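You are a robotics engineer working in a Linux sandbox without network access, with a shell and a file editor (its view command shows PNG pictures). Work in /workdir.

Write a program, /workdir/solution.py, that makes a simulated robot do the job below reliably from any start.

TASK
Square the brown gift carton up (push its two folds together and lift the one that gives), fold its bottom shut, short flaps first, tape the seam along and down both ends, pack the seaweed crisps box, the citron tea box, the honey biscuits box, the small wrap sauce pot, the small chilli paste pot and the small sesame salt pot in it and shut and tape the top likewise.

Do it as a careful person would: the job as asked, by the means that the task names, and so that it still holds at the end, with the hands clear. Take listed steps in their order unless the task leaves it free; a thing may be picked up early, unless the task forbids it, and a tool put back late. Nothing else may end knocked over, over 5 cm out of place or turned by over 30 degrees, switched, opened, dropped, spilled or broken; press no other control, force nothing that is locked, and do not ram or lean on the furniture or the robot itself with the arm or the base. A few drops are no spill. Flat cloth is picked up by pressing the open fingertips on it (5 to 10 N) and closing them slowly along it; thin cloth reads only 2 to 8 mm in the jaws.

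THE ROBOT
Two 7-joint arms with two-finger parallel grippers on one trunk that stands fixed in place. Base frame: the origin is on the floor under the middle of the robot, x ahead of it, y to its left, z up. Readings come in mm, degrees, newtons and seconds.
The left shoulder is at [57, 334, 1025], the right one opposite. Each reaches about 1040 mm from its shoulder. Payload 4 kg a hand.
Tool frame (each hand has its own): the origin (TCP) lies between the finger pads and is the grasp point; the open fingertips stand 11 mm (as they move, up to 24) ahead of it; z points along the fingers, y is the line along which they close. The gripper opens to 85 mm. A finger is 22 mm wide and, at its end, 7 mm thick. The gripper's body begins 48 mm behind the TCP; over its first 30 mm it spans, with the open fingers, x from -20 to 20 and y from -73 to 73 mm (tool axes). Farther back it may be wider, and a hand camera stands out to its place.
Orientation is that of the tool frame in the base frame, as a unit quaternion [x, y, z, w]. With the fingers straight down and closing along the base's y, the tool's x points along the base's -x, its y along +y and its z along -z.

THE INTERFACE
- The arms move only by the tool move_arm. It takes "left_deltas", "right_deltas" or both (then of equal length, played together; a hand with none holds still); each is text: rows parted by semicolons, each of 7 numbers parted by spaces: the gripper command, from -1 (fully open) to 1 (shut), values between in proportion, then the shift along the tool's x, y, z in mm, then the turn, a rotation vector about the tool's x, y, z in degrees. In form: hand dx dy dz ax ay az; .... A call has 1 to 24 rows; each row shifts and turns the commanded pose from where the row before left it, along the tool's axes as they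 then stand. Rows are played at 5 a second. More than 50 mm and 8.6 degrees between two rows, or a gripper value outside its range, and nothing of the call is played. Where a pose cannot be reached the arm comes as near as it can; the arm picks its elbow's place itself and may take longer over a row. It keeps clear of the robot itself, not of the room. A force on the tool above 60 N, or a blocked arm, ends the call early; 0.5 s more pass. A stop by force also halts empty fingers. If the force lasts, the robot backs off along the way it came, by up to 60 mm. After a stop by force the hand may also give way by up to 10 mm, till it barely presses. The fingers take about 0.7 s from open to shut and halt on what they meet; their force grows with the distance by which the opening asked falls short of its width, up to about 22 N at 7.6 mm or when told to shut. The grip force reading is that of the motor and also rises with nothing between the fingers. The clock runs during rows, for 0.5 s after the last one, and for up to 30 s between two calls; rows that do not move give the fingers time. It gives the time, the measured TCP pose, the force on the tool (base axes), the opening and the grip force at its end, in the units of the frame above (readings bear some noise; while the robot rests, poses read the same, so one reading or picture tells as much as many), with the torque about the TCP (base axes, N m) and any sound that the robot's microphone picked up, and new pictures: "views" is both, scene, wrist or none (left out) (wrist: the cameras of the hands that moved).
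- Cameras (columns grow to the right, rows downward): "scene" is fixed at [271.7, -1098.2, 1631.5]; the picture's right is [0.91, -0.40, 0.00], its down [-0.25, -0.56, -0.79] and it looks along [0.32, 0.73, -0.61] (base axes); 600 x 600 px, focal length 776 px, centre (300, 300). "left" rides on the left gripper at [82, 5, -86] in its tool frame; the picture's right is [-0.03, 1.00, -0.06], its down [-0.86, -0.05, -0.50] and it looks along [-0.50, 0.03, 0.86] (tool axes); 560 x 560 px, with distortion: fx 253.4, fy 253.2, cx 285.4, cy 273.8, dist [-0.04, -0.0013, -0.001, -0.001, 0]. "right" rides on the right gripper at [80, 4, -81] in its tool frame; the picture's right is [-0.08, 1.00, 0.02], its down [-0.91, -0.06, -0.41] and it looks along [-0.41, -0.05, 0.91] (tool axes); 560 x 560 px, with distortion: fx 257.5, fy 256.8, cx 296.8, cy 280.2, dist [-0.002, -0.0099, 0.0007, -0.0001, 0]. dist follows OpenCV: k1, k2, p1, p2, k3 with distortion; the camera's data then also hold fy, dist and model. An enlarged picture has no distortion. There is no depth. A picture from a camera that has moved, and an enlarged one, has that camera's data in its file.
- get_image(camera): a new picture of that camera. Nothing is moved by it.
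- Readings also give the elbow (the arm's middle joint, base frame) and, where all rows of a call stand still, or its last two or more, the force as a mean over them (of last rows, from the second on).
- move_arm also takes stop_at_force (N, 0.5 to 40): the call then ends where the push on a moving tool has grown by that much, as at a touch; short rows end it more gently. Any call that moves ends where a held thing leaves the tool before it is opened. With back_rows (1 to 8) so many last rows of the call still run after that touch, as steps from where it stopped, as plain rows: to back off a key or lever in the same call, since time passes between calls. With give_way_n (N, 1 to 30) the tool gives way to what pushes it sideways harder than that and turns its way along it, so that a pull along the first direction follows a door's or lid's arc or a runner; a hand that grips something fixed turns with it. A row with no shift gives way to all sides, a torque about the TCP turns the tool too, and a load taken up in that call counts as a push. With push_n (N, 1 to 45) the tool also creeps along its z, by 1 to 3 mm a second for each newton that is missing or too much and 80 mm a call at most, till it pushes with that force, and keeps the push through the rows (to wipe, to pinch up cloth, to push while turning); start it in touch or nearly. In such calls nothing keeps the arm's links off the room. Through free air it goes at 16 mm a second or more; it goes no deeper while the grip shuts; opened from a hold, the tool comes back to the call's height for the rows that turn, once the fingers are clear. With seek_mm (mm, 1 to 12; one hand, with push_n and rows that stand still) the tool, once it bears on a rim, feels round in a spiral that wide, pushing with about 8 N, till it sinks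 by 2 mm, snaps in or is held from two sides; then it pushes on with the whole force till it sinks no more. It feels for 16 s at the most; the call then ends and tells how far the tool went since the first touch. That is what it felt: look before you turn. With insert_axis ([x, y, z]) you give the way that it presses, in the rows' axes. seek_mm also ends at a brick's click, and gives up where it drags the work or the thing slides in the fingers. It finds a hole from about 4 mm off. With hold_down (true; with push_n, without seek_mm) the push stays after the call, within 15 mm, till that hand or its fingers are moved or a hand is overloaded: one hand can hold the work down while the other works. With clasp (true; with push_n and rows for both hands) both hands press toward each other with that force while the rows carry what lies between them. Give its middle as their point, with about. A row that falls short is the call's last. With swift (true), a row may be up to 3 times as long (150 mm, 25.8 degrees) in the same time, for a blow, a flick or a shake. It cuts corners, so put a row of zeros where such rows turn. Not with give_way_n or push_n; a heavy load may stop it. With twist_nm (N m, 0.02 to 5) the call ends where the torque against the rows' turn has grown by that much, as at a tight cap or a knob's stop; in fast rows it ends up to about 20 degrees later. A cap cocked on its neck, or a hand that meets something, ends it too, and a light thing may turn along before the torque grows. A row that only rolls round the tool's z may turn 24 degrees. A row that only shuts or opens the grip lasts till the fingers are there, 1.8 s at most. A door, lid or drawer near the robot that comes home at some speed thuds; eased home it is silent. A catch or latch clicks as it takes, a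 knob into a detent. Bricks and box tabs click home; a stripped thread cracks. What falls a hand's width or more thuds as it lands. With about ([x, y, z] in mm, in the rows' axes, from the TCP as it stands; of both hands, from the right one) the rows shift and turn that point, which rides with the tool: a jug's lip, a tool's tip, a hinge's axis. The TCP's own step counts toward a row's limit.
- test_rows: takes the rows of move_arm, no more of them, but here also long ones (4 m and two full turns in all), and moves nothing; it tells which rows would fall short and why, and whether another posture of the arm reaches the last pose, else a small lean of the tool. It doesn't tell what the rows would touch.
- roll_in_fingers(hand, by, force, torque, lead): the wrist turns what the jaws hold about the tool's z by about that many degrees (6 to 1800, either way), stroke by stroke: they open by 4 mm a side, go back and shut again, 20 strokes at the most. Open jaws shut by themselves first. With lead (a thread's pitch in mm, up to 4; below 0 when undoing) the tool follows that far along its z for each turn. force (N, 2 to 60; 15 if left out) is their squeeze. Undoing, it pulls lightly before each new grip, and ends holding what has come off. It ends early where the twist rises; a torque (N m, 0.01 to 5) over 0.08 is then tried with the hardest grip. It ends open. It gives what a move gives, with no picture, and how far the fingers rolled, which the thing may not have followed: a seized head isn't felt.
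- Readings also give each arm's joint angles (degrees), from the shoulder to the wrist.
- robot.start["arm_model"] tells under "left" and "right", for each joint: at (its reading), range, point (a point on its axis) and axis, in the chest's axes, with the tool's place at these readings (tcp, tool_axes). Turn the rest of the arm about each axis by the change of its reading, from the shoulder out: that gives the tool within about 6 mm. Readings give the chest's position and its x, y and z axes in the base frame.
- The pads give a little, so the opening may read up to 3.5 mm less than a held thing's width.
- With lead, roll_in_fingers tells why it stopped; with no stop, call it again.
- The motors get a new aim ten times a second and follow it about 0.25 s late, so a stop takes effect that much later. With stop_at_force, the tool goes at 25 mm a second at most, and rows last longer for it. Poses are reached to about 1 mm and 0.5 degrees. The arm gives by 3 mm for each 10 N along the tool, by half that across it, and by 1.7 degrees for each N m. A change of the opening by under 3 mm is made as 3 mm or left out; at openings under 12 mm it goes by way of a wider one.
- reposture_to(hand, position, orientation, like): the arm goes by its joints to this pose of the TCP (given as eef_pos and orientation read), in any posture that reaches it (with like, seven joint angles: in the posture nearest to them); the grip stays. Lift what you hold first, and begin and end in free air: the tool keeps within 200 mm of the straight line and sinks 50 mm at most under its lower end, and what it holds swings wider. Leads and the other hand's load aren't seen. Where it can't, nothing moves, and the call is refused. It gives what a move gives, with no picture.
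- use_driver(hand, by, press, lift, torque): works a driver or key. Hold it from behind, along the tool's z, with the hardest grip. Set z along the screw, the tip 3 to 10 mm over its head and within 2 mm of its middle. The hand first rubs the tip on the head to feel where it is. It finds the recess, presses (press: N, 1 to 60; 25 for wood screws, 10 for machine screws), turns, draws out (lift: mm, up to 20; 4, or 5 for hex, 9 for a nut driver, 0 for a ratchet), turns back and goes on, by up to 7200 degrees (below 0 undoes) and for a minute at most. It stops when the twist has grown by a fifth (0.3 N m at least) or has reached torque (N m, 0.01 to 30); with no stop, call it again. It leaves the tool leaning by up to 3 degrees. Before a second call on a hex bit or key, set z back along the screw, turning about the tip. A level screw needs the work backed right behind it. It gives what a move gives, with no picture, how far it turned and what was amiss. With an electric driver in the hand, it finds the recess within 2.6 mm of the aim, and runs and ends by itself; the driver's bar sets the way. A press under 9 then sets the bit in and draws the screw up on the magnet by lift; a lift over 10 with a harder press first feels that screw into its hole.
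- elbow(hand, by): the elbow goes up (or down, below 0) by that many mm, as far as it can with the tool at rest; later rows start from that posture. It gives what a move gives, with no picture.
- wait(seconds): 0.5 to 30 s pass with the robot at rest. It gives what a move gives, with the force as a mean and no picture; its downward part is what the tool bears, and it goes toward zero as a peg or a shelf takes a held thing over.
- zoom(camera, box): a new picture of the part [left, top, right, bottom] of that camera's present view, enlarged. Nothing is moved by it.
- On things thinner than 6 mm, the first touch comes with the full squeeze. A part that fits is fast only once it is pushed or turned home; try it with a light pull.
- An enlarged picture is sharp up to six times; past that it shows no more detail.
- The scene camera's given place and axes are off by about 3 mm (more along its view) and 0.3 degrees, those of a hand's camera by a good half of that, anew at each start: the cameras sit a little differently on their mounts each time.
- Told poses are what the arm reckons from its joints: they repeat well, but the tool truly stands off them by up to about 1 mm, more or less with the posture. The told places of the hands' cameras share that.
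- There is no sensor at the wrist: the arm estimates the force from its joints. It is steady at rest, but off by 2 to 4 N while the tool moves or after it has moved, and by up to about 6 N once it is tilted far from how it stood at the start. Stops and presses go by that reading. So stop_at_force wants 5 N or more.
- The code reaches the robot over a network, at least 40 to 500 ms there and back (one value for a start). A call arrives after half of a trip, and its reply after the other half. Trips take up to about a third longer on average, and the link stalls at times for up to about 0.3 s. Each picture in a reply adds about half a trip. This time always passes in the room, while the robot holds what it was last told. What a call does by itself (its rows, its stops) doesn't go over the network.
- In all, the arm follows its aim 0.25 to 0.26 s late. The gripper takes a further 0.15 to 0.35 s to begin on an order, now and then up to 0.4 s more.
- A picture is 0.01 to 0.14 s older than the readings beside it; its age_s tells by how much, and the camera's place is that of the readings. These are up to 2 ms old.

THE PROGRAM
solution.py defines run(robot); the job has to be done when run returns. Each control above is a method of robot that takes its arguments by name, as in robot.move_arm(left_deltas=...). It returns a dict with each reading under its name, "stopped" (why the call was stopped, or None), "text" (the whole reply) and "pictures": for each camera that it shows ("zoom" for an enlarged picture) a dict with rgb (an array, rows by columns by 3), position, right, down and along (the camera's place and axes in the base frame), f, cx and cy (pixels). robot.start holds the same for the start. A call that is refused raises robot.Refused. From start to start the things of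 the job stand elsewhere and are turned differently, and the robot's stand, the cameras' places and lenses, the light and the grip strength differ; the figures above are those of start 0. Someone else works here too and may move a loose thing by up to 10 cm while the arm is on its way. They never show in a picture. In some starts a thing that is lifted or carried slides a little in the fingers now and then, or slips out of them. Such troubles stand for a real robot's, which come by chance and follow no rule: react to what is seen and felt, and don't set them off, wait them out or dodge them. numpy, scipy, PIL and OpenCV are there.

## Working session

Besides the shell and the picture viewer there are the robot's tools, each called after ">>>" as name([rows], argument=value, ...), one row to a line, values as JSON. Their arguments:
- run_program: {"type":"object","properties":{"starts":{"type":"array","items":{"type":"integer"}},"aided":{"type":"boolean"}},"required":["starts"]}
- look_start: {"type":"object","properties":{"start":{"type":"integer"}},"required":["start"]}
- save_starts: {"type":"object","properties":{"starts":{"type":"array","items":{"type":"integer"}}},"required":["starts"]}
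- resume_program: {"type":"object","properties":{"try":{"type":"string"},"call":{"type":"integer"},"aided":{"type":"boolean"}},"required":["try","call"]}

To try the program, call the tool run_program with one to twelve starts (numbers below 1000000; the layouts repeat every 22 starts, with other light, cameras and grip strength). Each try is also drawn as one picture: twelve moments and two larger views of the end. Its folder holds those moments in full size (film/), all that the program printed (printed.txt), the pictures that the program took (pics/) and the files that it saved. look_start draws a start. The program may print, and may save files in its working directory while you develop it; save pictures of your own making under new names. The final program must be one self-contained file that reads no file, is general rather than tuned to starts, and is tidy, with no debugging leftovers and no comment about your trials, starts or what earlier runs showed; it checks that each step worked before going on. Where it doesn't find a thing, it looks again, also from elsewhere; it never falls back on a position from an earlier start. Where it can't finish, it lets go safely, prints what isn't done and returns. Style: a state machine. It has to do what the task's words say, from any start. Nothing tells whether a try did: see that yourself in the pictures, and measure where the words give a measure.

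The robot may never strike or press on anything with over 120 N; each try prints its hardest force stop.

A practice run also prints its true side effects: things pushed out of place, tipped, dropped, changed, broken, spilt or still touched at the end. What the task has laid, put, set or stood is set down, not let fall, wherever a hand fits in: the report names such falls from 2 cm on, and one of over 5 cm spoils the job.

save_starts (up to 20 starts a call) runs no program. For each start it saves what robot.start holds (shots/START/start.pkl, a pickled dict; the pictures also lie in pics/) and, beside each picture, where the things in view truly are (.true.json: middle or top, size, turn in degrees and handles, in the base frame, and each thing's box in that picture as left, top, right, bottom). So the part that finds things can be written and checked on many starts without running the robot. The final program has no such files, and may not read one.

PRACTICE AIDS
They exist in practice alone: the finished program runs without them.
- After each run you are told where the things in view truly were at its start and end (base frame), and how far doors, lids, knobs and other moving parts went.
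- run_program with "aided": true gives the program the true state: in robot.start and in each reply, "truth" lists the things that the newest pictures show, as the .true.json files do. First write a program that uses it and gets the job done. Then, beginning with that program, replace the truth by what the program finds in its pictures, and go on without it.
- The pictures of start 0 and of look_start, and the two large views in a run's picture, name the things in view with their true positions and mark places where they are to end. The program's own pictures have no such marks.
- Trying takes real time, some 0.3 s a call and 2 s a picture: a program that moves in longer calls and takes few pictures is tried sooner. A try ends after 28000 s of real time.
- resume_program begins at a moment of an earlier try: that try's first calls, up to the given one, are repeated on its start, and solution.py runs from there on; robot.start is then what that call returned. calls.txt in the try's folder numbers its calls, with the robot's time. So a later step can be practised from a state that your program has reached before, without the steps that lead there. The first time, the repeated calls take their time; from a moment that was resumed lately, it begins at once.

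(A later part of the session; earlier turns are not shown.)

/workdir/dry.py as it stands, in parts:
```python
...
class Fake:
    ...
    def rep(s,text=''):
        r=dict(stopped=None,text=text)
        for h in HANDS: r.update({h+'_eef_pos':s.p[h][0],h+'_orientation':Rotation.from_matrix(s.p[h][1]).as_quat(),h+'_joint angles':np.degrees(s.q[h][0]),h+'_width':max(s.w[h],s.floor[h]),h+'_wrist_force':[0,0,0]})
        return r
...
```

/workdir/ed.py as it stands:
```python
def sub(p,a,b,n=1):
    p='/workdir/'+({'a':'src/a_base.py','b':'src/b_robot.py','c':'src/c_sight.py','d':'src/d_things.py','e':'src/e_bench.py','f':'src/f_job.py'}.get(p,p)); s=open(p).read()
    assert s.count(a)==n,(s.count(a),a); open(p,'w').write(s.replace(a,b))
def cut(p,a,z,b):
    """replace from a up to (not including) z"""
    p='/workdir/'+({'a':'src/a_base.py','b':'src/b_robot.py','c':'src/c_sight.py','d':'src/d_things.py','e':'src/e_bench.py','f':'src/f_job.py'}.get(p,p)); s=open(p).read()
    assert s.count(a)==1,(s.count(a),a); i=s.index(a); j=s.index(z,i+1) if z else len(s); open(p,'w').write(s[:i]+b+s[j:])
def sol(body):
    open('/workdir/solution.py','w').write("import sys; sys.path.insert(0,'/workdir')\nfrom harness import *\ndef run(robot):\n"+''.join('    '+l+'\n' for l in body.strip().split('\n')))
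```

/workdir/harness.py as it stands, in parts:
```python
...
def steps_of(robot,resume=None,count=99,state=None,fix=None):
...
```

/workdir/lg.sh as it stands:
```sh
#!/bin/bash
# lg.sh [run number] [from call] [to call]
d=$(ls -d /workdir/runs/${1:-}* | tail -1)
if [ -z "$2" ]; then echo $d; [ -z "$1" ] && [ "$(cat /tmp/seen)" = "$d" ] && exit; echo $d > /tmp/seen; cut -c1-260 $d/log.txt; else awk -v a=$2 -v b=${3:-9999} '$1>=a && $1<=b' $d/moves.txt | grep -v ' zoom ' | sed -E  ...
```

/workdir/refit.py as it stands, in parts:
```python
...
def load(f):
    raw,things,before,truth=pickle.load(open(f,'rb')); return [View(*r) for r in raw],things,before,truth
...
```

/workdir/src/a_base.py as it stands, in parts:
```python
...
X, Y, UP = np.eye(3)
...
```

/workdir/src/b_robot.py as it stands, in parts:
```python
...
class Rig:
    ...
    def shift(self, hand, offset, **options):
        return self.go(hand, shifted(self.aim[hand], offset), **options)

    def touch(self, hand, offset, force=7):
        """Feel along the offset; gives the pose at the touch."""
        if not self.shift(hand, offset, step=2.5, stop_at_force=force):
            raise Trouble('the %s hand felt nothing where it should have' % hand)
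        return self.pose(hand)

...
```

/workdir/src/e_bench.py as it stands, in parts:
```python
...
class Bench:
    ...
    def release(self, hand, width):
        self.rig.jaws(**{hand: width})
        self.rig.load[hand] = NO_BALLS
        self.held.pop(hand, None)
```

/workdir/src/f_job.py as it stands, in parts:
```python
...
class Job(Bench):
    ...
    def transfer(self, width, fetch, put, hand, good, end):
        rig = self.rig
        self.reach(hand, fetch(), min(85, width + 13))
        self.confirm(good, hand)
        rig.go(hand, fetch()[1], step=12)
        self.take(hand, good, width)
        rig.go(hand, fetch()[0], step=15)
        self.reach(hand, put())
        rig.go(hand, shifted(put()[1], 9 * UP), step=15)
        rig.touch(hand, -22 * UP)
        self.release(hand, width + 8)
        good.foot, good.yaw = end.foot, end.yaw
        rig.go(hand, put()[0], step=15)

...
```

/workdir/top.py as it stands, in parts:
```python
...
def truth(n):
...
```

>>> resume_program(try="039_start19", call=344, aided=true)

```text
start 19: the program ran to its end; ended at 714 s after 26 calls; force stops 0; side effects: gift seaweed is still touched; picture: runs/041_start19/film.png
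truly, at the start (base frame, mm): brown gift carton middle [670.0, -205.0, 732.0], turned -111.0 degrees; seaweed crisps box middle [623.0, 172.0, 752.0], turned 11.0 degrees; brown gift carton inside top [633.0, -190.0, 814.0], turned -111.0 degrees; citron tea box middle [643.0, 3.0, 752.0], turned -6.0 degrees; honey biscuits box middle [629.0, 98.0, 752.0], turned 166.0 degrees; small wrap sauce pot middle [702.0, 169.0, 752.0], turned -91.0 degrees; small chilli paste pot middle [706.0, 86.0, 752.0], turned -53.0 degrees; small sesame salt pot middle [735.0, 21.0, 752.0], turned 173.0 degrees; brown gift carton front bottom flap middle [590.0, -174.0, 732.0], turned to 0.0 degrees (shut 90.0, open 0.0); brown gift carton left bottom flap middle [602.0, -152.0, 739.0], turned to 0.0 degrees (shut 90.0, open 0.0); brown gift carton back bottom flap middle [532.0, -323.0, 742.0], turned to 0.0 degrees (shut 90.0, open 0.0); brown gift carton right bottom flap middle [527.0, -348.0, 735.0], turned to -0.0 degrees (shut 90.0, open 0.0); brown gift carton left wall middle [679.0, -181.0, 739.0], turned to 2.0 degrees (shut 90.0, open 0.0); brown gift carton back wall middle [613.0, -354.0, 742.0], turned to 178.0 degrees (shut 90.0, open 0.0); brown gift carton left top flap middle [756.0, -211.0, 739.0], turned to 0.0 degrees (shut 90.0, open 0.0); brown gift carton front top flap middle [751.0, -236.0, 732.0], turned to 0.0 degrees (shut 90.0, open 0.0)
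truly, at the end (base frame, mm): brown gift carton middle [726.0, -243.0, 778.0], turned -90.0 degrees; seaweed crisps box middle [571.0, -66.0, 748.0], turned -62.0 degrees; brown gift carton inside top [645.0, -243.0, 738.0], turned -90.0 degrees; citron tea box middle [645.0, -194.0, 792.0], turned 0.0 degrees; honey biscuits box middle [645.0, -299.0, 792.0], turned 0.0 degrees; small wrap sauce pot middle [644.0, -246.0, 752.0], turned -179.0 degrees; small chilli paste pot middle [645.0, -304.0, 756.0], turned 178.0 degrees; brown gift carton left wall middle [644.0, -139.0, 778.0], turned to 87.6 degrees (shut 90.0, open 0.0); brown gift carton right top flap middle [645.0, -353.0, 860.0], turned to 0.0 degrees (shut 90.0, open 0.0); brown gift carton back top flap middle [563.0, -249.0, 864.0], turned to 1.1 degrees (shut 90.0, open 0.0); brown gift carton front top flap middle [726.0, -243.0, 864.0], turned to 0.1 degrees (shut 90.0, open 0.0); brown gift carton left bottom flap middle [646.0, -180.0, 736.0], turned to 89.9 degrees (shut 90.0, open 0.0); brown gift carton left top flap middle [644.0, -139.0, 860.0], turned to -0.0 degrees (shut 90.0, open 0.0); brown gift carton back wall middle [563.0, -249.0, 778.0], turned to 92.4 degrees (shut 90.0, open 0.0); brown gift carton back bottom flap middle [603.0, -249.0, 732.0], turned to 90.1 degrees (shut 90.0, open 0.0); brown gift carton right wall middle [644.0, -353.0, 778.0], turned to 87.6 degrees (shut 90.0, open 0.0)
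truly, parts that move: brown gift carton front bottom flap turns from 90 (shut) to 0 (open) degrees: 0 at the start, 0 to 90.2 on the way, 90.1 at the end; brown gift carton left bottom flap turns from 90 (shut) to 0 (open) degrees: 0 at the start, 0 to 89.9 on the way, 89.9 at the end; brown gift carton back bottom flap turns from 90 (shut) to 0 (open) degrees: 0 at the start, 0 to 90.2 on the way, 90.1 at the end; brown gift carton right bottom flap turns from 90 (shut) to 0 (open) degrees: -0 at the start, -0 to 89.9 on the way, 89.9 at the end; brown gift carton left wall turns from 90 (shut) to 0 (open) degrees: 2 at the start, 2 to 87.6 on the way, 87.6 at the end; brown gift carton back wall turns from 90 (shut) to 0 (open) degrees: 178 at the start, 92.4 to 178 on the way, 92.4 at the end; brown gift carton left top flap turns from 90 (shut) to 0 (open) degrees: 0 at the start, 0 to 0 on the way, -0 at the end; brown gift carton front top flap turns from 90 (shut) to 0 (open) degrees: 0 at the start, 0 to 0.1 on the way, 0.1 at the end
```

```bash
cd /workdir && ./lg.sh
```

```text
/workdir/runs/041_start19
344 PACK t=663 real=2
   348 confirm box [630.2 98.5 733.4] -13.7 s=0.63 err [1.2 0.5 -0.6] 0
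358 PACK t=694 real=35
   361 confirm box [625.5 170.6 733.4] 10.7 s=0.65 err [2.5 -1.4 -0.6] -0
FAILED 370 Trouble('the left hand felt nothing where it should have') ['pack:467', 'transfer:482', 'touch:194']
{'move_arm': 29, 'reposture_to': 21, 'zoom': 1}
```

```bash
cd /workdir && ./lg.sh 041 345
```

```text
345 move transfer:475 r p[644.6 -193.6 957.3] lag[-0.8 0.4 -0.1] F[2.3 -1.2 0.9] w85.0/0.1 
346 repo transfer:475 r p[614.2 17.5 913.] lag F[2.8 -0.6 2.5] w85.0/0.1 
347 repo transfer:475 r p[630.2 98.4 845.5] lag F[1.8 -3.4 2.4] w85.0/0.0 
349 move transfer:477 r p[630.4 98.1 764.3] lag[-0.1 -0.4 -0.1] F[0.6 0. 1.1] w85.0/0.1 
350 move transfer:478 r p[630.4 98.1 764.7] lag[-0.1 -0.4 0.3] F[0.9 0. 1.2] w76.3/0.1 
351 move transfer:478 r p[630.4 98.2 764.7] lag[-0.1 -0.3 0.3] F[0.9 -0.1 1.3] w71.6/1.3 
352 move transfer:479 r p[630.5 97.9 844.1] lag[-0. -0.6 -0.3] F[0.1 -0.4 -0.8] w71.6/1.2 
353 repo transfer:480 r p[948.7 -57.2 1125.5] lag F[1.3 -1.1 -1.3] w71.6/1.1 
354 repo transfer:480 r p[645. -299.8 956.8] lag F[1.1 -1.1 -0.7] w71.6/1.6 
355 move transfer:481 r p[645.8 -299.4 811.6] lag[0.3 0.6 -0.8] F[2.3 0.8 -1.2] w71.6/0.3 
356 move transfer:482 r p[645.9 -299.5 796.3] lag[0.4 0.5 5.9] F[0. 0.9 0.6] w71.6/0.6 stopped in row 8 (right hand): the force on the tool changed by as much as was asked; the commanded pose now lies on the ro
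357 move transfer:483 r p[646.2 -299.5 797.2] lag[0.3 0. 0.9] F[0. -0.1 0.9] w80.3/0.1 
358 move transfer:485 r p[645.2 -300.3 958.1] lag[-0.3 -0.3 0.7] F[3.8 0.7 -1.2] w80.3/0.1 
359 move transfer:475 l p[439.8 525.1 1085.2] lag[-0.1 -0.2 0.5] F[-0.4 -0.6 -0.3] w85.0/0.0 
360 repo transfer:475 l p[625. 171.9 844.1] lag F[-1.4 -0.5 -0.1] w85.0/0.0 
362 move transfer:477 l p[624.9 171.3 764.6] lag[-0.4 0.1 0.2] F[-0.5 0.3 0.8] w85.0/0.0 
363 move transfer:478 l p[624.8 171.4 764.6] lag[-0.5 0.2 0.2] F[-0.4 0.2 0.7] w76.0/0.0 
364 move transfer:478 l p[624.8 171.4 764.6] lag[-0.5 0.2 0.2] F[-0.8 0.2 0.6] w71.9/0.2 
365 move transfer:478 l p[624.8 171.4 764.6] lag[-0.5 0.2 0.2] F[-0.8 0.3 0.6] w76.0/0.0 
366 move transfer:478 l p[624.8 171.4 764.7] lag[-0.5 0.2 0.3] F[-0.6 0.3 0.7] w71.6/1.5 
367 move transfer:479 l p[624.6 171. 844.4] lag[-0.7 -0.2 0.] F[-1.4 0. 1.] w71.6/0.9 
368 repo transfer:480 l p[570.3 -67.2 840.6] lag F[-1.5 0.4 0.2] w71.6/1.3 
369 move transfer:481 l p[570.3 -66.9 769.] lag[-0.2 0.1 -0.4] F[-1.4 -0.3 1.5] w71.6/1.2 
370 move transfer:482 l p[570. -66.9 747.9] lag[-0.5 0.1 0.5] F[-1.4 0.2 2.3] w71.6/1.6 
```

```bash
cd /workdir && Q=1 ./lg.sh 041 352 355; cat > /tmp/e.py <<'EOF'
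from ed import *
sub('f','''        rig.touch(hand, -22 * UP)
        self.release(hand, width + 8)''','''        if isinstance(good, Box):
            rig.shift(hand, -9 * UP, step=4)
        else:
            rig.touch(hand, -22 * UP)
        self.release(hand, width + 8)''')
sol("steps_of(robot,('041_start19',358))")
EOF
PYTHONPATH=. python3 /tmp/e.py
```

```text
352 move transfer:479 r p[630.5 97.9 844.1] lag[-0. -0.6 -0.3] F[0.1 -0.4 -0.8] w71.6/1.2 q[42 61 25 47 148 -69 56] 
353 repo transfer:480 r p[948.7 -57.2 1125.5] lag F[1.3 -1.1 -1.3] w71.6/1.1 q[26 52 14 54 81 5 66] 
354 repo transfer:480 r p[645. -299.8 956.8] lag F[1.1 -1.1 -0.7] w71.6/1.6 q[10 43 2 60 11 79 79] 
355 move transfer:481 r p[645.8 -299.4 811.6] lag[0.3 0.6 -0.8] F[2.3 0.8 -1.2] w71.6/0.3 q[10 52 2 71 12 59 75] 
```

>>> resume_program(try="041_start19", call=358, aided=true)

```text
start 19: the program ran to its end; ended at 825 s after 65 calls; force stops 0; side effects: gift carton front top is still touched; picture: runs/042_start19/film.png
truly, at the start (base frame, mm): brown gift carton middle [670.0, -205.0, 732.0], turned -111.0 degrees; seaweed crisps box middle [623.0, 172.0, 752.0], turned 11.0 degrees; brown gift carton inside top [633.0, -190.0, 814.0], turned -111.0 degrees; citron tea box middle [643.0, 3.0, 752.0], turned -6.0 degrees; honey biscuits box middle [629.0, 98.0, 752.0], turned 166.0 degrees; small wrap sauce pot middle [702.0, 169.0, 752.0], turned -91.0 degrees; small chilli paste pot middle [706.0, 86.0, 752.0], turned -53.0 degrees; small sesame salt pot middle [735.0, 21.0, 752.0], turned 173.0 degrees; brown gift carton front bottom flap middle [590.0, -174.0, 732.0], turned to 0.0 degrees (shut 90.0, open 0.0); brown gift carton left bottom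 flap middle [602.0, -152.0, 739.0], turned to 0.0 degrees (shut 90.0, open 0.0); brown gift carton back bottom flap middle [532.0, -323.0, 742.0], turned to 0.0 degrees (shut 90.0, open 0.0); brown gift carton right bottom flap middle [527.0, -348.0, 735.0], turned to -0.0 degrees (shut 90.0, open 0.0); brown gift carton left wall middle [679.0, -181.0, 739.0], turned to 2.0 degrees (shut 90.0, open 0.0); brown gift carton back wall middle [613.0, -354.0, 742.0], turned to 178.0 degrees (shut 90.0, open 0.0); brown gift carton left top flap middle [756.0, -211.0, 739.0], turned to 0.0 degrees (shut 90.0, open 0.0); brown gift carton front top flap middle [751.0, -236.0, 732.0], turned to 0.0 degrees (shut 90.0, open 0.0)
truly, at the end (base frame, mm): brown gift carton middle [726.0, -243.0, 778.0], turned -90.0 degrees; seaweed crisps box middle [645.0, -244.0, 788.0], turned 0.0 degrees; citron tea box middle [645.0, -193.0, 792.0], turned -1.0 degrees; honey biscuits box middle [646.0, -298.0, 792.0], turned 0.0 degrees; small chilli paste pot middle [646.0, -303.0, 756.0], turned 177.0 degrees; small sesame salt pot middle [645.0, -190.0, 756.0], turned -79.0 degrees; brown gift carton front top flap middle [686.0, -242.0, 823.0], turned to 90.1 degrees (shut 90.0, open 0.0); brown gift carton right top flap middle [643.0, -311.0, 820.0], turned to 89.8 degrees (shut 90.0, open 0.0); brown gift carton left top flap middle [646.0, -179.0, 820.0], turned to 89.8 degrees (shut 90.0, open 0.0); brown gift carton back top flap middle [586.0, -247.0, 857.0], turned to 35.0 degrees (shut 90.0, open 0.0); brown gift carton right wall middle [644.0, -352.0, 778.0], turned to 88.0 degrees (shut 90.0, open 0.0); brown gift carton right bottom flap middle [643.0, -311.0, 736.0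], turned to 89.7 degrees (shut 90.0, open 0.0); brown gift carton left wall middle [645.0, -138.0, 778.0], turned to 88.0 degrees (shut 90.0, open 0.0); brown gift carton back wall middle [563.0, -247.0, 778.0], turned to 92.0 degrees (shut 90.0, open 0.0); brown gift carton left bottom flap middle [646.0, -179.0, 736.0], turned to 89.7 degrees (shut 90.0, open 0.0); goods tray middle [664.0, 96.0, 736.0], turned 7.0 degrees
truly, parts that move: brown gift carton front bottom flap turns from 90 (shut) to 0 (open) degrees: 0 at the start, 0 to 90.2 on the way, 90 at the end; brown gift carton left bottom flap turns from 90 (shut) to 0 (open) degrees: 0 at the start, 0 to 89.9 on the way, 89.7 at the end; brown gift carton back bottom flap turns from 90 (shut) to 0 (open) degrees: 0 at the start, 0 to 90.2 on the way, 90 at the end; brown gift carton right bottom flap turns from 90 (shut) to 0 (open) degrees: -0 at the start, -0 to 89.9 on the way, 89.7 at the end; brown gift carton left wall turns from 90 (shut) to 0 (open) degrees: 2 at the start, 2 to 88 on the way, 88 at the end; brown gift carton back wall turns from 90 (shut) to 0 (open) degrees: 178 at the start, 92 to 178 on the way, 92 at the end; brown gift carton left top flap turns from 90 (shut) to 0 (open) degrees: 0 at the start, 0 to 92.2 on the way, 89.8 at the end; brown gift carton front top flap turns from 90 (shut) to 0 (open) degrees: 0 at the start, 0 to 90.1 on the way, 90.1 at the end
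```

```bash
cd /workdir && ./lg.sh
```

```text
/workdir/runs/042_start19
358 PACK t=694 real=35
   361 confirm box [625.6 170.5 733.4] 10.7 s=0.65 err [2.6 -1.5 -0.6] -0
372 PACK t=716 real=58
   378 confirm box [571.2 -66. 729.4] -62.5 s=0.60 err [1.2 0. -0.6] -0
388 INSPECT t=753 real=94
   395 locate carton [646.2 -246.7 729.4] -89.9 s=0.34 f=-2 c=92 err [2.2 -0.7 -1.6] lb=89.9 lw=87.6 rw=87.6
395 FOLD_SHORT_FLAPS t=769 real=108
   401 confirm carton [645. -247. 729.4] -89.9 s=0.25 f=-2 c=92 err [1. -1. -1.6] rb=89.9 lw=87.6 rw=87.6
406 FOLD_LONG_FLAPS t=795 real=141
   410 confirm carton [646. -245.4 729.4] -90.2 s=0.23 l=90 r=90 f=-2 c=92 err [1. -0.4 -1.6] bb=90.1 fb=90.1 rb=89.8 lt=91.6 rt=91.7
FAILED 423 Trouble('the left hand has no room or reach for its work') ['fold_long_flaps:314', 'plan:49']
{'move_arm': 109, 'reposture_to': 54, 'zoom': 5}
```

```bash
cd /workdir && python3 - <<'EOF'
from ed import *
sub('dry.py',"h+'_wrist_force':[0,0,0]}","h+'_wrist_force':[0,0,0],h+'_gripper_force':1}")
EOF
cat why.py; cat db.py; cat dev.py; time python3 dry.py
```

```text
# why.py layout wayname [nth]: list the options of a plan in the dry run
import sys
from dry import *
import dry
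n,name=int(sys.argv[1]),sys.argv[2]; nth=[int(sys.argv[3]) if sys.argv[3:] else 1]
_b=Rig.best
def best(s,hand,way,ranges,solids,width=0,wanted=12,others=None,fussy=2):
    if way.__name__==name:
        nth[0]-=1
        if not nth[0]:
            arm=s.arm[hand]; balls=np.vstack([hand_balls(width),s.load[hand]]); R=[]
            for c in product(*ranges):
                P=way(*c); sw=carried(balls,*map(np.array,zip(*P[:1]+fill_in([P],15,10)[0])))
                G=np.array([gap_to_solids(sw[:,:,None],[x]) for x in solids]); i=np.unravel_index(G.argmin(),G.shape)
                o=''; go=999
                if others is not None:
                    d=norm(sw[:,:,None,:3]-others[:,:3])-sw[:,:,3:]-others[:,3]; go=d.min(); k=np.unravel_index(d.argmin(),d.shape); o='other %.0f step%d ball%s r%.0f'%(go,k[0],balls[k[1]],others[k[2],3])
                st=max(map(arm.stretch,P)); w,e=arm.follow(P) if st<0 else ([np.zeros((1,7))],[-99])
                ag=max(min(ee,gap_to_balls(arm.balls(ww[::2],NO_BALLS),others).min()-15) for ww,ee in zip(w,e)) if others is not None else e[0]
                R.append((min(G.min(),go-10,ag,-st),'%s st%.0f ease%.0f/%.0f solid%d %.0f step%d/%d ball%s %s'%(c,st,e[0],ag,i[0],G.min(),i[1],len(sw),balls[i[2]],o)))
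            for r in sorted(R,reverse=True)[:8]: print(re.sub(' +',' ',r[1]))
            raise SystemExit
    return _b(s,hand,way,ranges,solids,width,wanted,others,fussy)
Rig.best=best
go(n)
# layout database for dry runs (truth + sign and table edge from the scene picture)
from dev import *
import top
D={}; ims=[]
for n in range(22):
    T=top.truth(n); S=pickle.load(open(f'shots/{n}/start.pkl','rb')); C=T['carton']; zt=C['foot_top_z'][0]
    V=[View(S['pictures']['scene'],np.zeros((1,4)))]
    ft=lambda k,dz=0:(*T[k]['centre'][:2],zt+dz)
    f=FlatCarton(np.array(ft('carton'))+80*heading(C['yaw']),C['yaw'])
    s=Sign((880,f.foot[1],zt),-90); s.seek(V,(120,200),40)
    t=Table((490,f.foot[1],zt),0); t.seek(V,(90,0),16)
    if 'red tape gun' in T: g=Gun(ft('red tape gun'),T['red tape gun']['yaw'])
    else: g=Gun((700,f.foot[1]-280,zt),0); g.seek(V,150,60)
    if 'goods tray' in T: tr=Tray(ft('goods tray'),T['goods tray']['yaw'])
    else: tr=Tray((680,f.foot[1]+380,zt),0); tr.seek(V,150,90); print('tray sought',tr.score)
    goods=[(Box if k.endswith('box') else Pot)(ft(k,4),v['yaw']) for k,v in T.items() if k[-4:] in(' box',' pot') and not k.startswith('goal')]
    D[n]=dict(table=t,sign=s,gun=g,tray=tr,carton=f,goods=goods)
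    print(n,t.foot,round(t.yaw),round(t.score,2),'in',round((f.foot-t.foot)@t.axes[:,0]),round(s.score,2),len(goods),flush=True)
    ims.append(draw(V[0],[f,g,tr,s,t]+goods))
pickle.dump(D,open('db.pkl','wb')); sheet(ims,6,size=320)
import os
os.environ['OMP_NUM_THREADS']=os.environ['OPENBLAS_NUM_THREADS']='1'
import glob,pickle,time,sys,json
for _f in sorted(glob.glob('/workdir/src/*.py')): exec(compile(open(_f).read(),_f,'exec'))
np.set_printoptions(precision=1,suppress=True,linewidth=200)
from PIL import Image
def draw(view,things,screens=()):
    im=view.rgb*(.6+.4*view.free[...,None]); im=np.ascontiguousarray(im).astype(np.uint8)
    for t in things:
        e=t.edges(); P=t.foot+e[:,:3]@t.axes.T; P=P[view.unhidden(P,t.screens()+list(screens))]
        for x,y in np.clip(view.pixel(P),-99,999): cv2.circle(im,(int(x*8),int(y*8)),8,(0,255,255),-1,cv2.LINE_AA,3)
    return im
def sheet(ims,cols=3,f='/workdir/v/a.png',size=None):
    if size: ims=[cv2.resize(i,(size,size),interpolation=cv2.INTER_AREA) for i in ims]
    ims=list(ims)+[ims[0]*0]*(-len(ims)%cols)
    Image.fromarray(np.vstack([np.hstack(ims[i:i+cols]) for i in range(0,len(ims),cols)])).save(f)
1 5s {'repo': 4, 'move': 3} [ 543.6 -396.8] -111 make_room: [-30. -40.] -25 | open_up: r.wayNone=-inf TROUBLE the right hand has no room or reach for its work @['open_up123', 'plan49']
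0 15s {'move': 195, 'repo': 104} [ 654.  -240.6] -90 roll_over: r.way(0,49,5)=-30 | fold_shor: armgap 12[23, 25, 271] | fold_long: l.combing('near',-62,58,180)=-20 armgap 15[0, 37, 316] | r w54 t-12 | r w54 t-12 | l w54 t10 | r w54 t10 | r w72 t-12 | l w72 t10 | r w72 t-12 | l w72 t10 | r w72 t10 | fold_shor: armgap 4[23, 27, 271] | fold_long: l.combingNone=-inf TROUBLE the left hand has no room or reach for its work @['fold_long_flaps314', 'plan49'] armgap 19[27, 30, 302]
2 14s {'move': 186, 'repo': 101} [ 646.9 -245.5] -90 fold_shor: armgap 12[23, 25, 271] | fold_long: l.combing('near',-62,58,180)=-20 armgap 15[0, 37, 316] | r w54 t-12 | r w54 t-12 | l w54 t10 | r w54 t10 | r w72 t-12 | r w72 t-12 | l w46 t-12 | r w46 t-20 | fold_shor: armgap 4[23, 27, 271] | fold_long: l.combingNone=-inf TROUBLE the left hand has no room or reach for its work @['fold_long_flaps314', 'plan49'] armgap 19[27, 30, 302]
3 8s {'move': 70, 'repo': 30} [ 577.4 -363.3] -90 roll_over: r.way(0,49,5)=-24 | fold_shor: armgap 12[23, 25, 271] | fold_long: armgap 15[0, 37, 316] | tape: l.steadyNone=-inf TROUBLE the left hand has no room or reach for its work @['tape383', 'plan49']
4 17s {'repo': 90, 'move': 181} [ 664.9 -220.2] -90 make_room: [-20.  10.] 20 | fold_shor: armgap 12[23, 25, 271] | fold_long: l.combing('near',-62,58,180)=-20 armgap 15[0, 37, 316] | r w54 t-20 | r w54 t-12 | r w54 t10 | r w72 t40 | r w72 t18 | l w46 t18 | r w72 t10 | fold_shor: armgap 4[23, 27, 271] | fold_long: l.combingNone=-inf TROUBLE the left hand has no room or reach for its work @['fold_long_flaps314', 'plan49'] armgap 19[27, 30, 302]
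5 15s {'move': 187, 'repo': 92} [ 662.7 -147.5] -85 square_up: r.push(44,)=-27 | fold_shor: armgap 12[23, 25, 271] | fold_long: l.combing('near',-62,58,180)=-20 armgap 15[0, 37, 316] | r w54 t-20 | r w54 t30 | l w54 t18 | l w72 t10 | r w72 t-12 | l w72 t40 | l w46 t10 | r w72 t10 | fold_shor: armgap 4[23, 27, 271] | fold_long: l.combingNone=-inf TROUBLE the left hand has no room or reach for its work @['fold_long_flaps314', 'plan49'] armgap 19[27, 30, 302]
7 5s {'repo': 9, 'move': 20} [ 621.3 -510.2] -87 make_room: [-10.   0.] -10 | square_up: l.pinNone=-inf TROUBLE the left hand has no room or reach for its work @['square_up170', 'plan49']
8 6s {'repo': 6, 'move': 19} [ 698.4 -286.7] -82 make_room: [-20.   0.] -10 | square_up: r.push(44,)=-71 TROUBLE the right hand has no room or reach for its work @['square_up167', 'plan49']
6 15s {'move': 187, 'repo': 102} [ 607.8 -243.4] -100 fold_shor: armgap 12[23, 25, 271] | fold_long: l.combing('near',-62,58,180)=-20 armgap 15[0, 37, 316] | tape: ease -10('r', [81, 102, 110, 55, 148, -66, 2], 387) | r w54 t-12 | r w54 t-12 | r w54 t18 | r w72 t-12 | l w46 t10 | r w72 t-12 | l w46 t10 | r w72 t10 | fold_shor: armgap 4[23, 27, 271] | fold_long: l.combingNone=-inf TROUBLE the left hand has no room or reach for its work @['fold_long_flaps314', 'plan49'] armgap 17[23, 30, 302]
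9 15s {'move': 186, 'repo': 98} [ 657.6 -223.1] -90 fold_shor: armgap 12[23, 25, 271] | fold_long: l.combing('near',-62,58,180)=-20 armgap 15[0, 37, 316] | r w54 t-12 | r w54 t-20 | l w54 t10 | r w54 t10 | r w72 t18 | r w72 t30 | l w46 t10 | r w72 t10 | fold_shor: armgap 4[23, 27, 271] | fold_long: l.combingNone=-inf TROUBLE the left hand has no room or reach for its work @['fold_long_flaps314', 'plan49'] armgap 19[27, 30, 302]
10 19s {'repo': 94, 'move': 189} [ 629.1 -203.2] -95 make_room: [-10. -20.] 10 | fold_shor: armgap 12[23, 25, 271] | fold_long: l.combing('near',-62,58,180)=-20 armgap 15[0, 37, 316] | l w54 t18 | r w54 t-12 | r w54 t-12 | r w54 t10 | l w72 t18 | r w72 t-12 | r w72 t30 | r w46 t-20 | fold_shor: armgap 4[23, 27, 271] | fold_long: l.combingNone=-inf TROUBLE the left hand has no room or reach for its work @['fold_long_flaps314', 'plan49'] armgap 19[27, 30, 302]
12 3s {'move': 16, 'repo': 6} [ 695.7 -296.1] -71 square_up: r.pushNone=-inf TROUBLE the right hand has no room or reach for its work @['square_up167', 'plan49']
11 19s {'repo': 97, 'move': 181} [ 649.1 -308.2] -95 make_room: [0. 0.] 10 | fold_shor: armgap 12[23, 25, 271] | fold_long: armgap 15[0, 37, 316] | tape: ease -14('r', [85, 106, 109, 76, 139, -47, 13], 387) | r w54 t-12 | r w54 t-12 | r w54 t18 | r w72 t-12 | r w72 t-12 | l w72 t40 | r w72 t18 | fold_shor: armgap 5[23, 27, 271] | fold_long: l.pinching(78,0)=-20 l.combingNone=-inf TROUBLE the left hand has no room or reach for its work @['fold_long_flaps314', 'plan49'] armgap 17[23, 30, 302]
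13 19s {'repo': 96, 'move': 188} [649.2 -75.2] -80 make_room: [-10.   0.] -5 | fold_shor: armgap 12[23, 25, 271] | fold_long: l.combing('near',-62,58,180)=-20 armgap 15[0, 37, 316] | tape: ease -9('r', [90, 102, 110, 49, -31, 60, -178], 387) | l w54 t30 | r w54 t-12 | l w54 t30 | r w54 t-12 | r w54 t18 | r w72 t40 | r w72 t18 | r w72 t10 | fold_shor: armgap 4[23, 27, 271] | fold_long: l.combingNone=-inf TROUBLE the left hand has no room or reach for its work @['fold_long_flaps314', 'plan49']
14 17s {'repo': 103, 'move': 189} [ 655.2 -225.4] -90 make_room: [10. 10.] 0 | square_up: r.push(44,)=-28 | fold_shor: armgap 12[23, 25, 271] | fold_long: l.combing('near',-62,58,180)=-20 armgap 15[0, 37, 316] | r w54 t-12 | r w54 t-20 | l w54 t10 | r w54 t10 | r w72 t-12 | r w72 t18 | l w46 t10 | r w72 t10 | fold_shor: armgap 5[23, 27, 271] | fold_long: l.combingNone=-inf TROUBLE the left hand has no room or reach for its work @['fold_long_flaps314', 'plan49'] armgap 19[27, 30, 302]
15 20s {'repo': 101, 'move': 189} [ 639.9 -115.6] -85 make_room: [80.  0.] 0 | fold_shor: armgap 12[23, 25, 271] | fold_long: l.combing('near',-62,58,180)=-20 armgap 15[0, 37, 316] | roll_over: r.way(0,42,15)=-34 | r w54 t-12 | l w54 t-12 | r w54 t-12 | r w54 t18 | l w72 t-12 | r w72 t-12 | r w72 t30 | l w72 t18 | fold_shor: armgap 4[23, 27, 271] | fold_long: l.combingNone=-inf TROUBLE the left hand has no room or reach for its work @['fold_long_flaps314', 'plan49']
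16 16s {'repo': 86, 'move': 172} [ 624.8 -273.2] -95 make_room: [10. 30.] 30 | square_up: r.push(44,)=-63 | fold_shor: armgap 12[23, 25, 271] | fold_long: l.combing('near',-62,58,180)=-20 armgap 15[0, 37, 316] | r w54 t-20 | r w54 t-12 | r w54 t10 | r w72 t30 | r w72 t-12 | r w72 t10 | fold_shor: armgap 4[23, 27, 271] | fold_long: l.combingNone=-inf TROUBLE the left hand has no room or reach for its work @['fold_long_flaps314', 'plan49'] armgap 19[27, 30, 302]
17 8s {'move': 70, 'repo': 32} [ 617.6 -373. ] -100 square_up: r.push(44,)=-33 | fold_shor: armgap 13[23, 25, 271] | fold_long: l.combing('near',-62,58,180)=-30 armgap 15[0, 37, 316] | tape: l.steadyNone=-inf TROUBLE the left hand has no room or reach for its work @['tape383', 'plan49']
18 16s {'move': 195, 'repo': 103} [ 640.3 -148.2] -90 fold_shor: armgap 12[23, 25, 271] | fold_long: l.combing('near',-62,58,180)=-20 armgap 15[0, 37, 316] | r w54 t-20 | l w54 t10 | r w54 t-12 | l w54 t18 | l w72 t10 | r w72 t-12 | l w72 t40 | l w72 t10 | r w72 t10 | fold_shor: armgap 4[23, 27, 271] | fold_long: l.combingNone=-inf TROUBLE the left hand has no room or reach for its work @['fold_long_flaps314', 'plan49'] armgap 19[27, 30, 302]
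19 17s {'repo': 91, 'move': 180} [ 635.  -250.6] -95 make_room: [0. 0.] 10 | fold_shor: armgap 12[23, 25, 271] | fold_long: l.combing('near',-62,58,180)=-20 armgap 15[0, 37, 316] | tape: ease -14('r', [85, 105, 109, 64, 144, -56, 6], 387) | r w54 t-20 | r w54 t-12 | l w54 t10 | r w54 t10 | r w72 t-12 | r w72 t-12 | r w72 t18 | fold_shor: armgap 4[23, 27, 271] | fold_long: l.combingNone=-inf TROUBLE the left hand has no room or reach for its work @['fold_long_flaps314', 'plan49'] armgap 17[23, 30, 302]
21 6s {'repo': 6, 'move': 19} [ 674.8 -399.6] -75 make_room: [-20.   0.] -5 | open_up: ease -0('r', [-32, 69, 5, 14, -33, 96, -47], 143) | inspect: ease -0('r', [-32, 69, 5, 14, -33, 96, -47], 60) | square_up: r.push(32,)=-82 TROUBLE the right hand has no room or reach for its work @['square_up167', 'plan49']
20 17s {'repo': 93, 'move': 180} [ 590.3 -353.1] -90 make_room: [0. 0.] 25 | fold_shor: armgap 12[23, 25, 271] | fold_long: l.combing('near',-62,58,180)=-20 armgap 15[0, 37, 316] | tape: ease -20('r', [99, 111, 105, 101, 126, -36, 29], 388) | l w54 t40 | r w54 t-12 | r w54 t-12 | r w54 t10 | r w72 t18 | r w72 t-12 | r w72 t10 | fold_shor: armgap 4[23, 27, 271] | fold_long: l.combingNone=-inf TROUBLE the left hand has no room or reach for its work @['fold_long_flaps314', 'plan49'] armgap 19[27, 30, 302]
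real	2m29.745s
user	4m46.460s
sys	0m1.890s
```

```bash
cd /workdir && (python3 why.py 0 combing 4 > /tmp/a.txt & python3 why.py 0 combing 2 > /tmp/b.txt; wait; cat /tmp/a.txt; echo; head -4 /tmp/b.txt); echo; python3 why.py 0 hooking 2; echo; python3 why.py 12 push;  python3 why.py 8 push; python3 why.py 21 push; python3 why.py 16 push; echo; python3 why.py 7 pin | head -4
```

```text
('near', -62, 58, 180) st-80 ease30/30 solid5 59 step17/18 ball[ 85. 0. -101. 22.] other -5 step4 ball[-7.5 46. 7. 3.5] r8
('near', -62, 58, 0) st-80 ease30/30 solid0 95 step17/18 ball[-7.5 46. 7. 3.5] other -5 step4 ball[ 7.5 -46. 7. 3.5] r8
('near', -62, 50, 180) st-68 ease30/30 solid5 78 step17/18 ball[ 85. 0. -101. 22.] other -7 step4 ball[-7.5 46. 7. 3.5] r8
('near', -62, 50, 0) st-68 ease30/30 solid0 95 step17/18 ball[-7.5 46. 7. 3.5] other -7 step4 ball[ 7.5 -46. 7. 3.5] r8
('near', -62, 34, 180) st-32 ease27/27 solid0 95 step17/18 ball[ 7.5 46. 7. 3.5] other -9 step4 ball[-7.5 46. 7. 3.5] r8
('near', -62, 42, 180) st-52 ease30/30 solid0 95 step17/18 ball[ 7.5 46. 7. 3.5] other -9 step4 ball[-7.5 46. 7. 3.5] r8
('near', -62, 42, 0) st-52 ease30/30 solid0 95 step17/18 ball[-7.5 46. 7. 3.5] other -9 step4 ball[ 7.5 -46. 7. 3.5] r8
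('near', -62, 34, 0) st-32 ease27/27 solid0 95 step17/18 ball[-7.5 46. 7. 3.5] other -18 step5 ball[ 85. 0. -101. 22.] r47

('near', -62, 58, 180) st-81 ease30/30 solid15 115 step18/19 ball[ 85. 0. -101. 22.] other 15 step5 ball[-7.5 46. 7. 3.5] r8
('near', -62, 58, 0) st-81 ease30/30 solid0 150 step0/19 ball[-7.5 46. 7. 3.5] other 15 step5 ball[ 7.5 -46. 7. 3.5] r8
('near', -62, 50, 180) st-62 ease30/30 solid15 133 step17/18 ball[ 85. 0. -101. 22.] other 13 step4 ball[-7.5 46. 7. 3.5] r8
('near', -62, 50, 0) st-62 ease30/30 solid0 150 step0/18 ball[-7.5 46. 7. 3.5] other 13 step4 ball[ 7.5 -46. 7. 3.5] r8

(0, 25, 0, 180) st-111 ease30/30 solid15 19 step13/14 ball[ 7. -25. -25.7 8. ] other 44 step13 ball[ 7. 45. -50.6 8. ] r4
(0, 25, 0, 0) st-111 ease30/30 solid15 19 step13/14 ball[ -7. 25. -25.7 8. ] other 44 step13 ball[ -7. -45. -50.6 8. ] r4
(-30, 25, 0, 180) st-105 ease30/30 solid15 19 step13/14 ball[ 7. -25. -25.7 8. ] other 27 step13 ball[ 7. 55. -63. 8.] r8
(-30, 25, 0, 0) st-105 ease30/30 solid15 19 step13/14 ball[ -7. 25. -25.7 8. ] other 27 step13 ball[ -7. -55. -63. 8.] r8
(0, 25, 25, 180) st-104 ease30/30 solid15 12 step13/14 ball[ 7. 25. -25.7 8. ] other 49 step13 ball[ 7. 45. -50.6 8. ] r4
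(0, 25, 25, 0) st-104 ease30/30 solid15 12 step13/14 ball[ -7. -25. -25.7 8. ] other 49 step13 ball[ -7. -45. -50.6 8. ] r4
(-30, 25, 25, 180) st-101 ease30/30 solid15 12 step13/14 ball[ 7. 25. -25.7 8. ] other 31 step13 ball[ 7. 35. -38.1 8. ] r4
(-30, 25, 25, 0) st-101 ease30/30 solid15 12 step13/14 ball[ -7. -25. -25.7 8. ] other 31 step13 ball[ -7. -35. -38.1 8. ] r4

(44,) st-116 ease30/30 solid10 -9 step7/37 ball[ 7.5 3.5 20.8 3.5] 
(32,) st-63 ease30/30 solid10 -9 step6/36 ball[ 7.5 3.5 20.8 3.5] 
(20,) st-7 ease10/10 solid10 -9 step6/36 ball[ 7.5 3.5 20.8 3.5] 
(44,) st-191 ease30/30 solid7 -4 step7/37 ball[ 7.5 -3.5 20.8 3.5] 
(32,) st-132 ease30/30 solid7 -5 step6/36 ball[ 7.5 -3.5 20.8 3.5] 
(20,) st-70 ease30/30 solid7 -7 step6/36 ball[ 7.5 -3.5 20.8 3.5] 
(32,) st-45 ease30/30 solid9 -6 step6/36 ball[ 4.5 6.5 12.3 6.5] 
(44,) st-95 ease30/30 solid9 -7 step7/37 ball[ 4.5 6.5 12.3 6.5] 
(20,) st8 ease-99/-99 solid9 -5 step6/36 ball[ 4.5 6.5 12.3 6.5] 
(44,) st-258 ease19/19 solid10 -3 step7/37 ball[ 7.5 -3.5 20.8 3.5] 
(32,) st-199 ease30/30 solid10 -5 step6/36 ball[ 7.5 -3.5 20.8 3.5] 
(20,) st-137 ease30/30 solid10 -7 step6/36 ball[ 7.5 -3.5 20.8 3.5] 

(58, -25, 90) st15 ease-99/-99 solid0 150 step0/10 ball[-7.5 3.5 20.8 3.5] other 40 step0 ball[ 0. 0. -270. 47.] r56
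(58, -25, 270) st15 ease-99/-99 solid0 150 step0/10 ball[-7.5 3.5 20.8 3.5] other 40 step0 ball[ 0. 0. -270. 47.] r56
(58, -10, 90) st81 ease-99/-99 solid0 150 step0/10 ball[-7.5 3.5 20.8 3.5] other 38 step0 ball[ 0. 0. -270. 47.] r56
(58, -10, 270) st81 ease-99/-99 solid0 150 step0/10 ball[-7.5 3.5 20.8 3.5] other 38 step0 ball[ 0. 0. -270. 47.] r56
```

View /workdir/runs/042_start19/film.png

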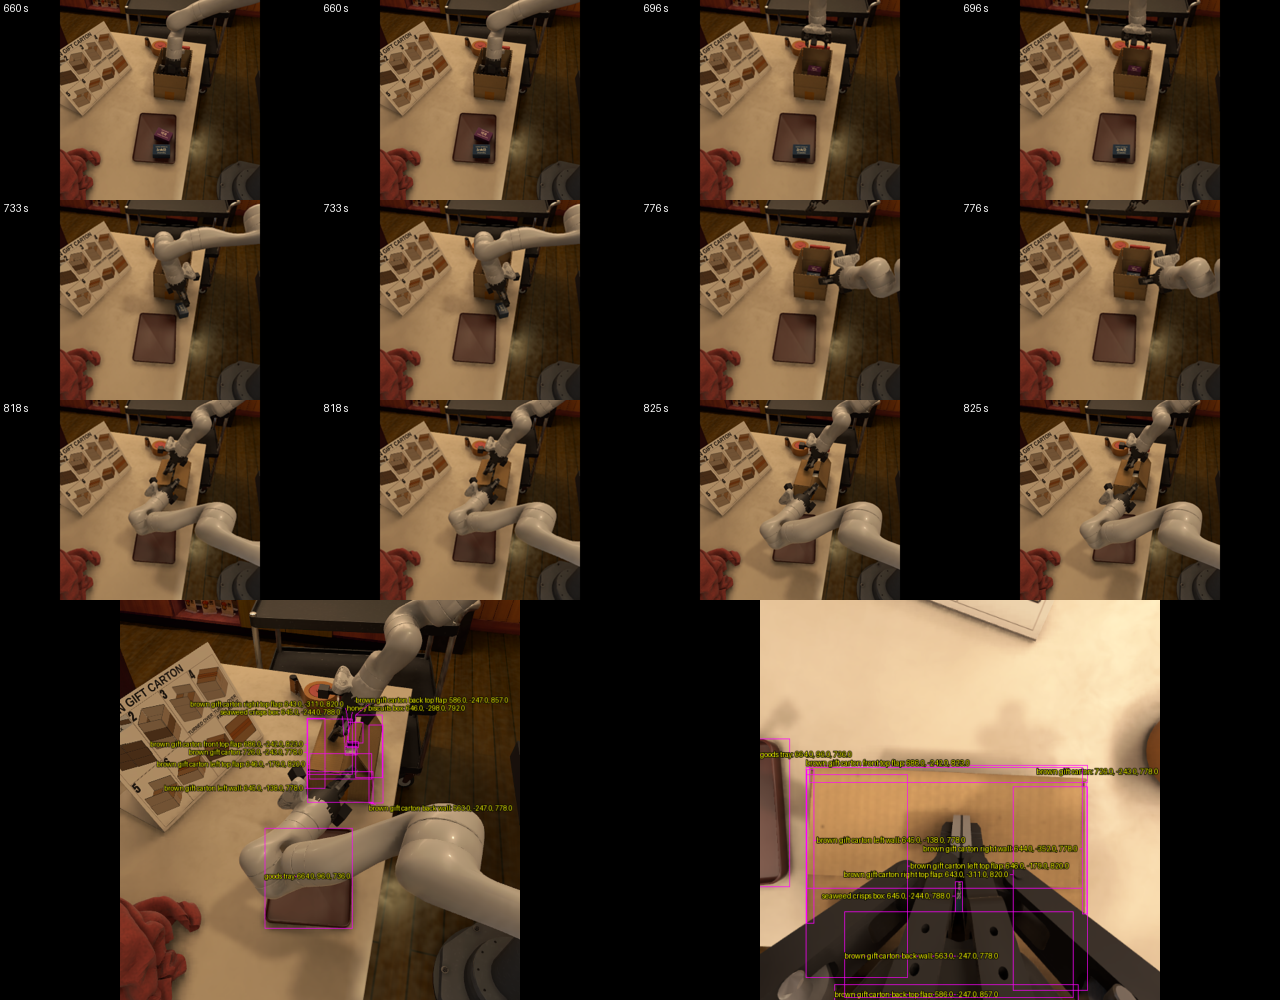

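```bash
cd /workdir && Q=1 ./lg.sh 037 152 240 | grep ' r p' | sed -E 's/lag.* q/ q/' | awk 'NR%4==1' | cut -c1-110; python3 - <<'EOF'
from dev import *
import top
names=Counter()
for n in range(22):
    T=top.truth(n); names.update(k for k in T if 'carton' not in k)
print(names)
S=pickle.load(open('shots/0/start.pkl','rb')); print(S['arm_model']['right']['range'])
EOF
ls shots; cat top.py | head -40
```

```text
153 move take_gun:345 r p[655.6 -254.3 986.6]  q[7 26 -2 89 6 40 -11] 
160 move take_gun:348 r p[692.3 -564.1 766.6]  q[-34 55 -15 83 0 21 29] 
169 move tape:368 r p[656.1 -557.4 940.9]  q[-81 70 -60 101 110 -22 90] 
177 move roll:364 r p[655.2 -529.3 941.3]  q[-83 75 -68 106 102 -11 102] heard: rip 
185 move roll:363 r p[651.2 -353.1 1106.8]  q[-61 41 -90 119 121 46 89] 
195 move tape:374 r p[647.1 -159.3 1106.3]  q[-22 38 -79 113 114 67 78] heard: rip, rip, rip 
213 move roll:363 r p[641.2 62.9 960.3]  q[44 69 -33 72 115 102 129] 
221 move tape:387 r p[640.7 65.9 929.5]  q[45 72 -32 70 116 102 127] 
232 repo stow_gun:398 r p[707.6 -553.5 1295.3]  q[-18 30 -37 78 104 76 118] 
239 repo stow_gun:398 r p[691.9 -563.9 874.9]  q[-39 47 -26 79 14 35 16] 
Counter({'seaweed crisps box': 22, 'citron tea box': 22, 'honey biscuits box': 22, 'small wrap sauce pot': 22, 'small chilli paste pot': 22, 'small sesame salt pot': 22, 'goods tray': 12, 'red tape gun': 1})
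[[-175.0, 175.0], [-126.0, 126.0], [-175.0, 175.0], [2.0, 145.0], [-175.0, 175.0], [-117.0, 117.0], [-175.0, 175.0]]
0
1
10
11
12
13
14
15
16
17
18
19
2
20
21
3
4
5
6
7
8
9
from lib import *
import json,sys
def truth(n):
    T={}
    for c in('scene','left','right'):
        d=json.load(open(f'shots/{n}/pics/000_{c}.true.json'))
        for t in (d if isinstance(d,list) else d.get('things',d)): T[t['name'].replace('brown gift ','')]=t
    if 'carton' not in T:
        B=T['carton back wall']; a=np.array(B['axis']); v=-unit([a[0],a[1],0]); u=np.cross(v,Z); c=np.array(B['centre'])-160*u; zt=c[2]-11
        T['carton']=dict(centre=[c[0],c[1],zt+2],yaw=np.degrees(np.arctan2(u[1],u[0])),foot_top_z=[zt,zt+3.5])
    return T
if __name__=='__main__':
  ims=[]
  for n in range(22):
    T=truth(n); zt=T['carton']['foot_top_z'][0]
    p=load(f'shots/{n}/pics/000_scene.png'); c=T['carton']['centre']; o=[740,c[1]-80,zt]
    im=ortho(p,o,[0,-1,0],[1,0,0],1100,760,.4)
    def px(P): return (int((o[1]-P[1]+550)*.4),int((o[0]-P[0]+380)*.4))
    for s in(334,-334): cv2.circle(im,px([57,s]),int(730*.4),(0,255,255),1)
    cv2.putText(im,f'{n} y{c[1]:.0f}',(5,20),0,.6,(255,255,255),2); ims.append(im)
  ims+=[ims[0]*0]*2
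  save('v/a.png',np.vstack([np.hstack(ims[i:i+4]) for i in range(0,24,4)]))
```

```bash
cd /workdir && python3 top.py
```

```text
(no output)
```

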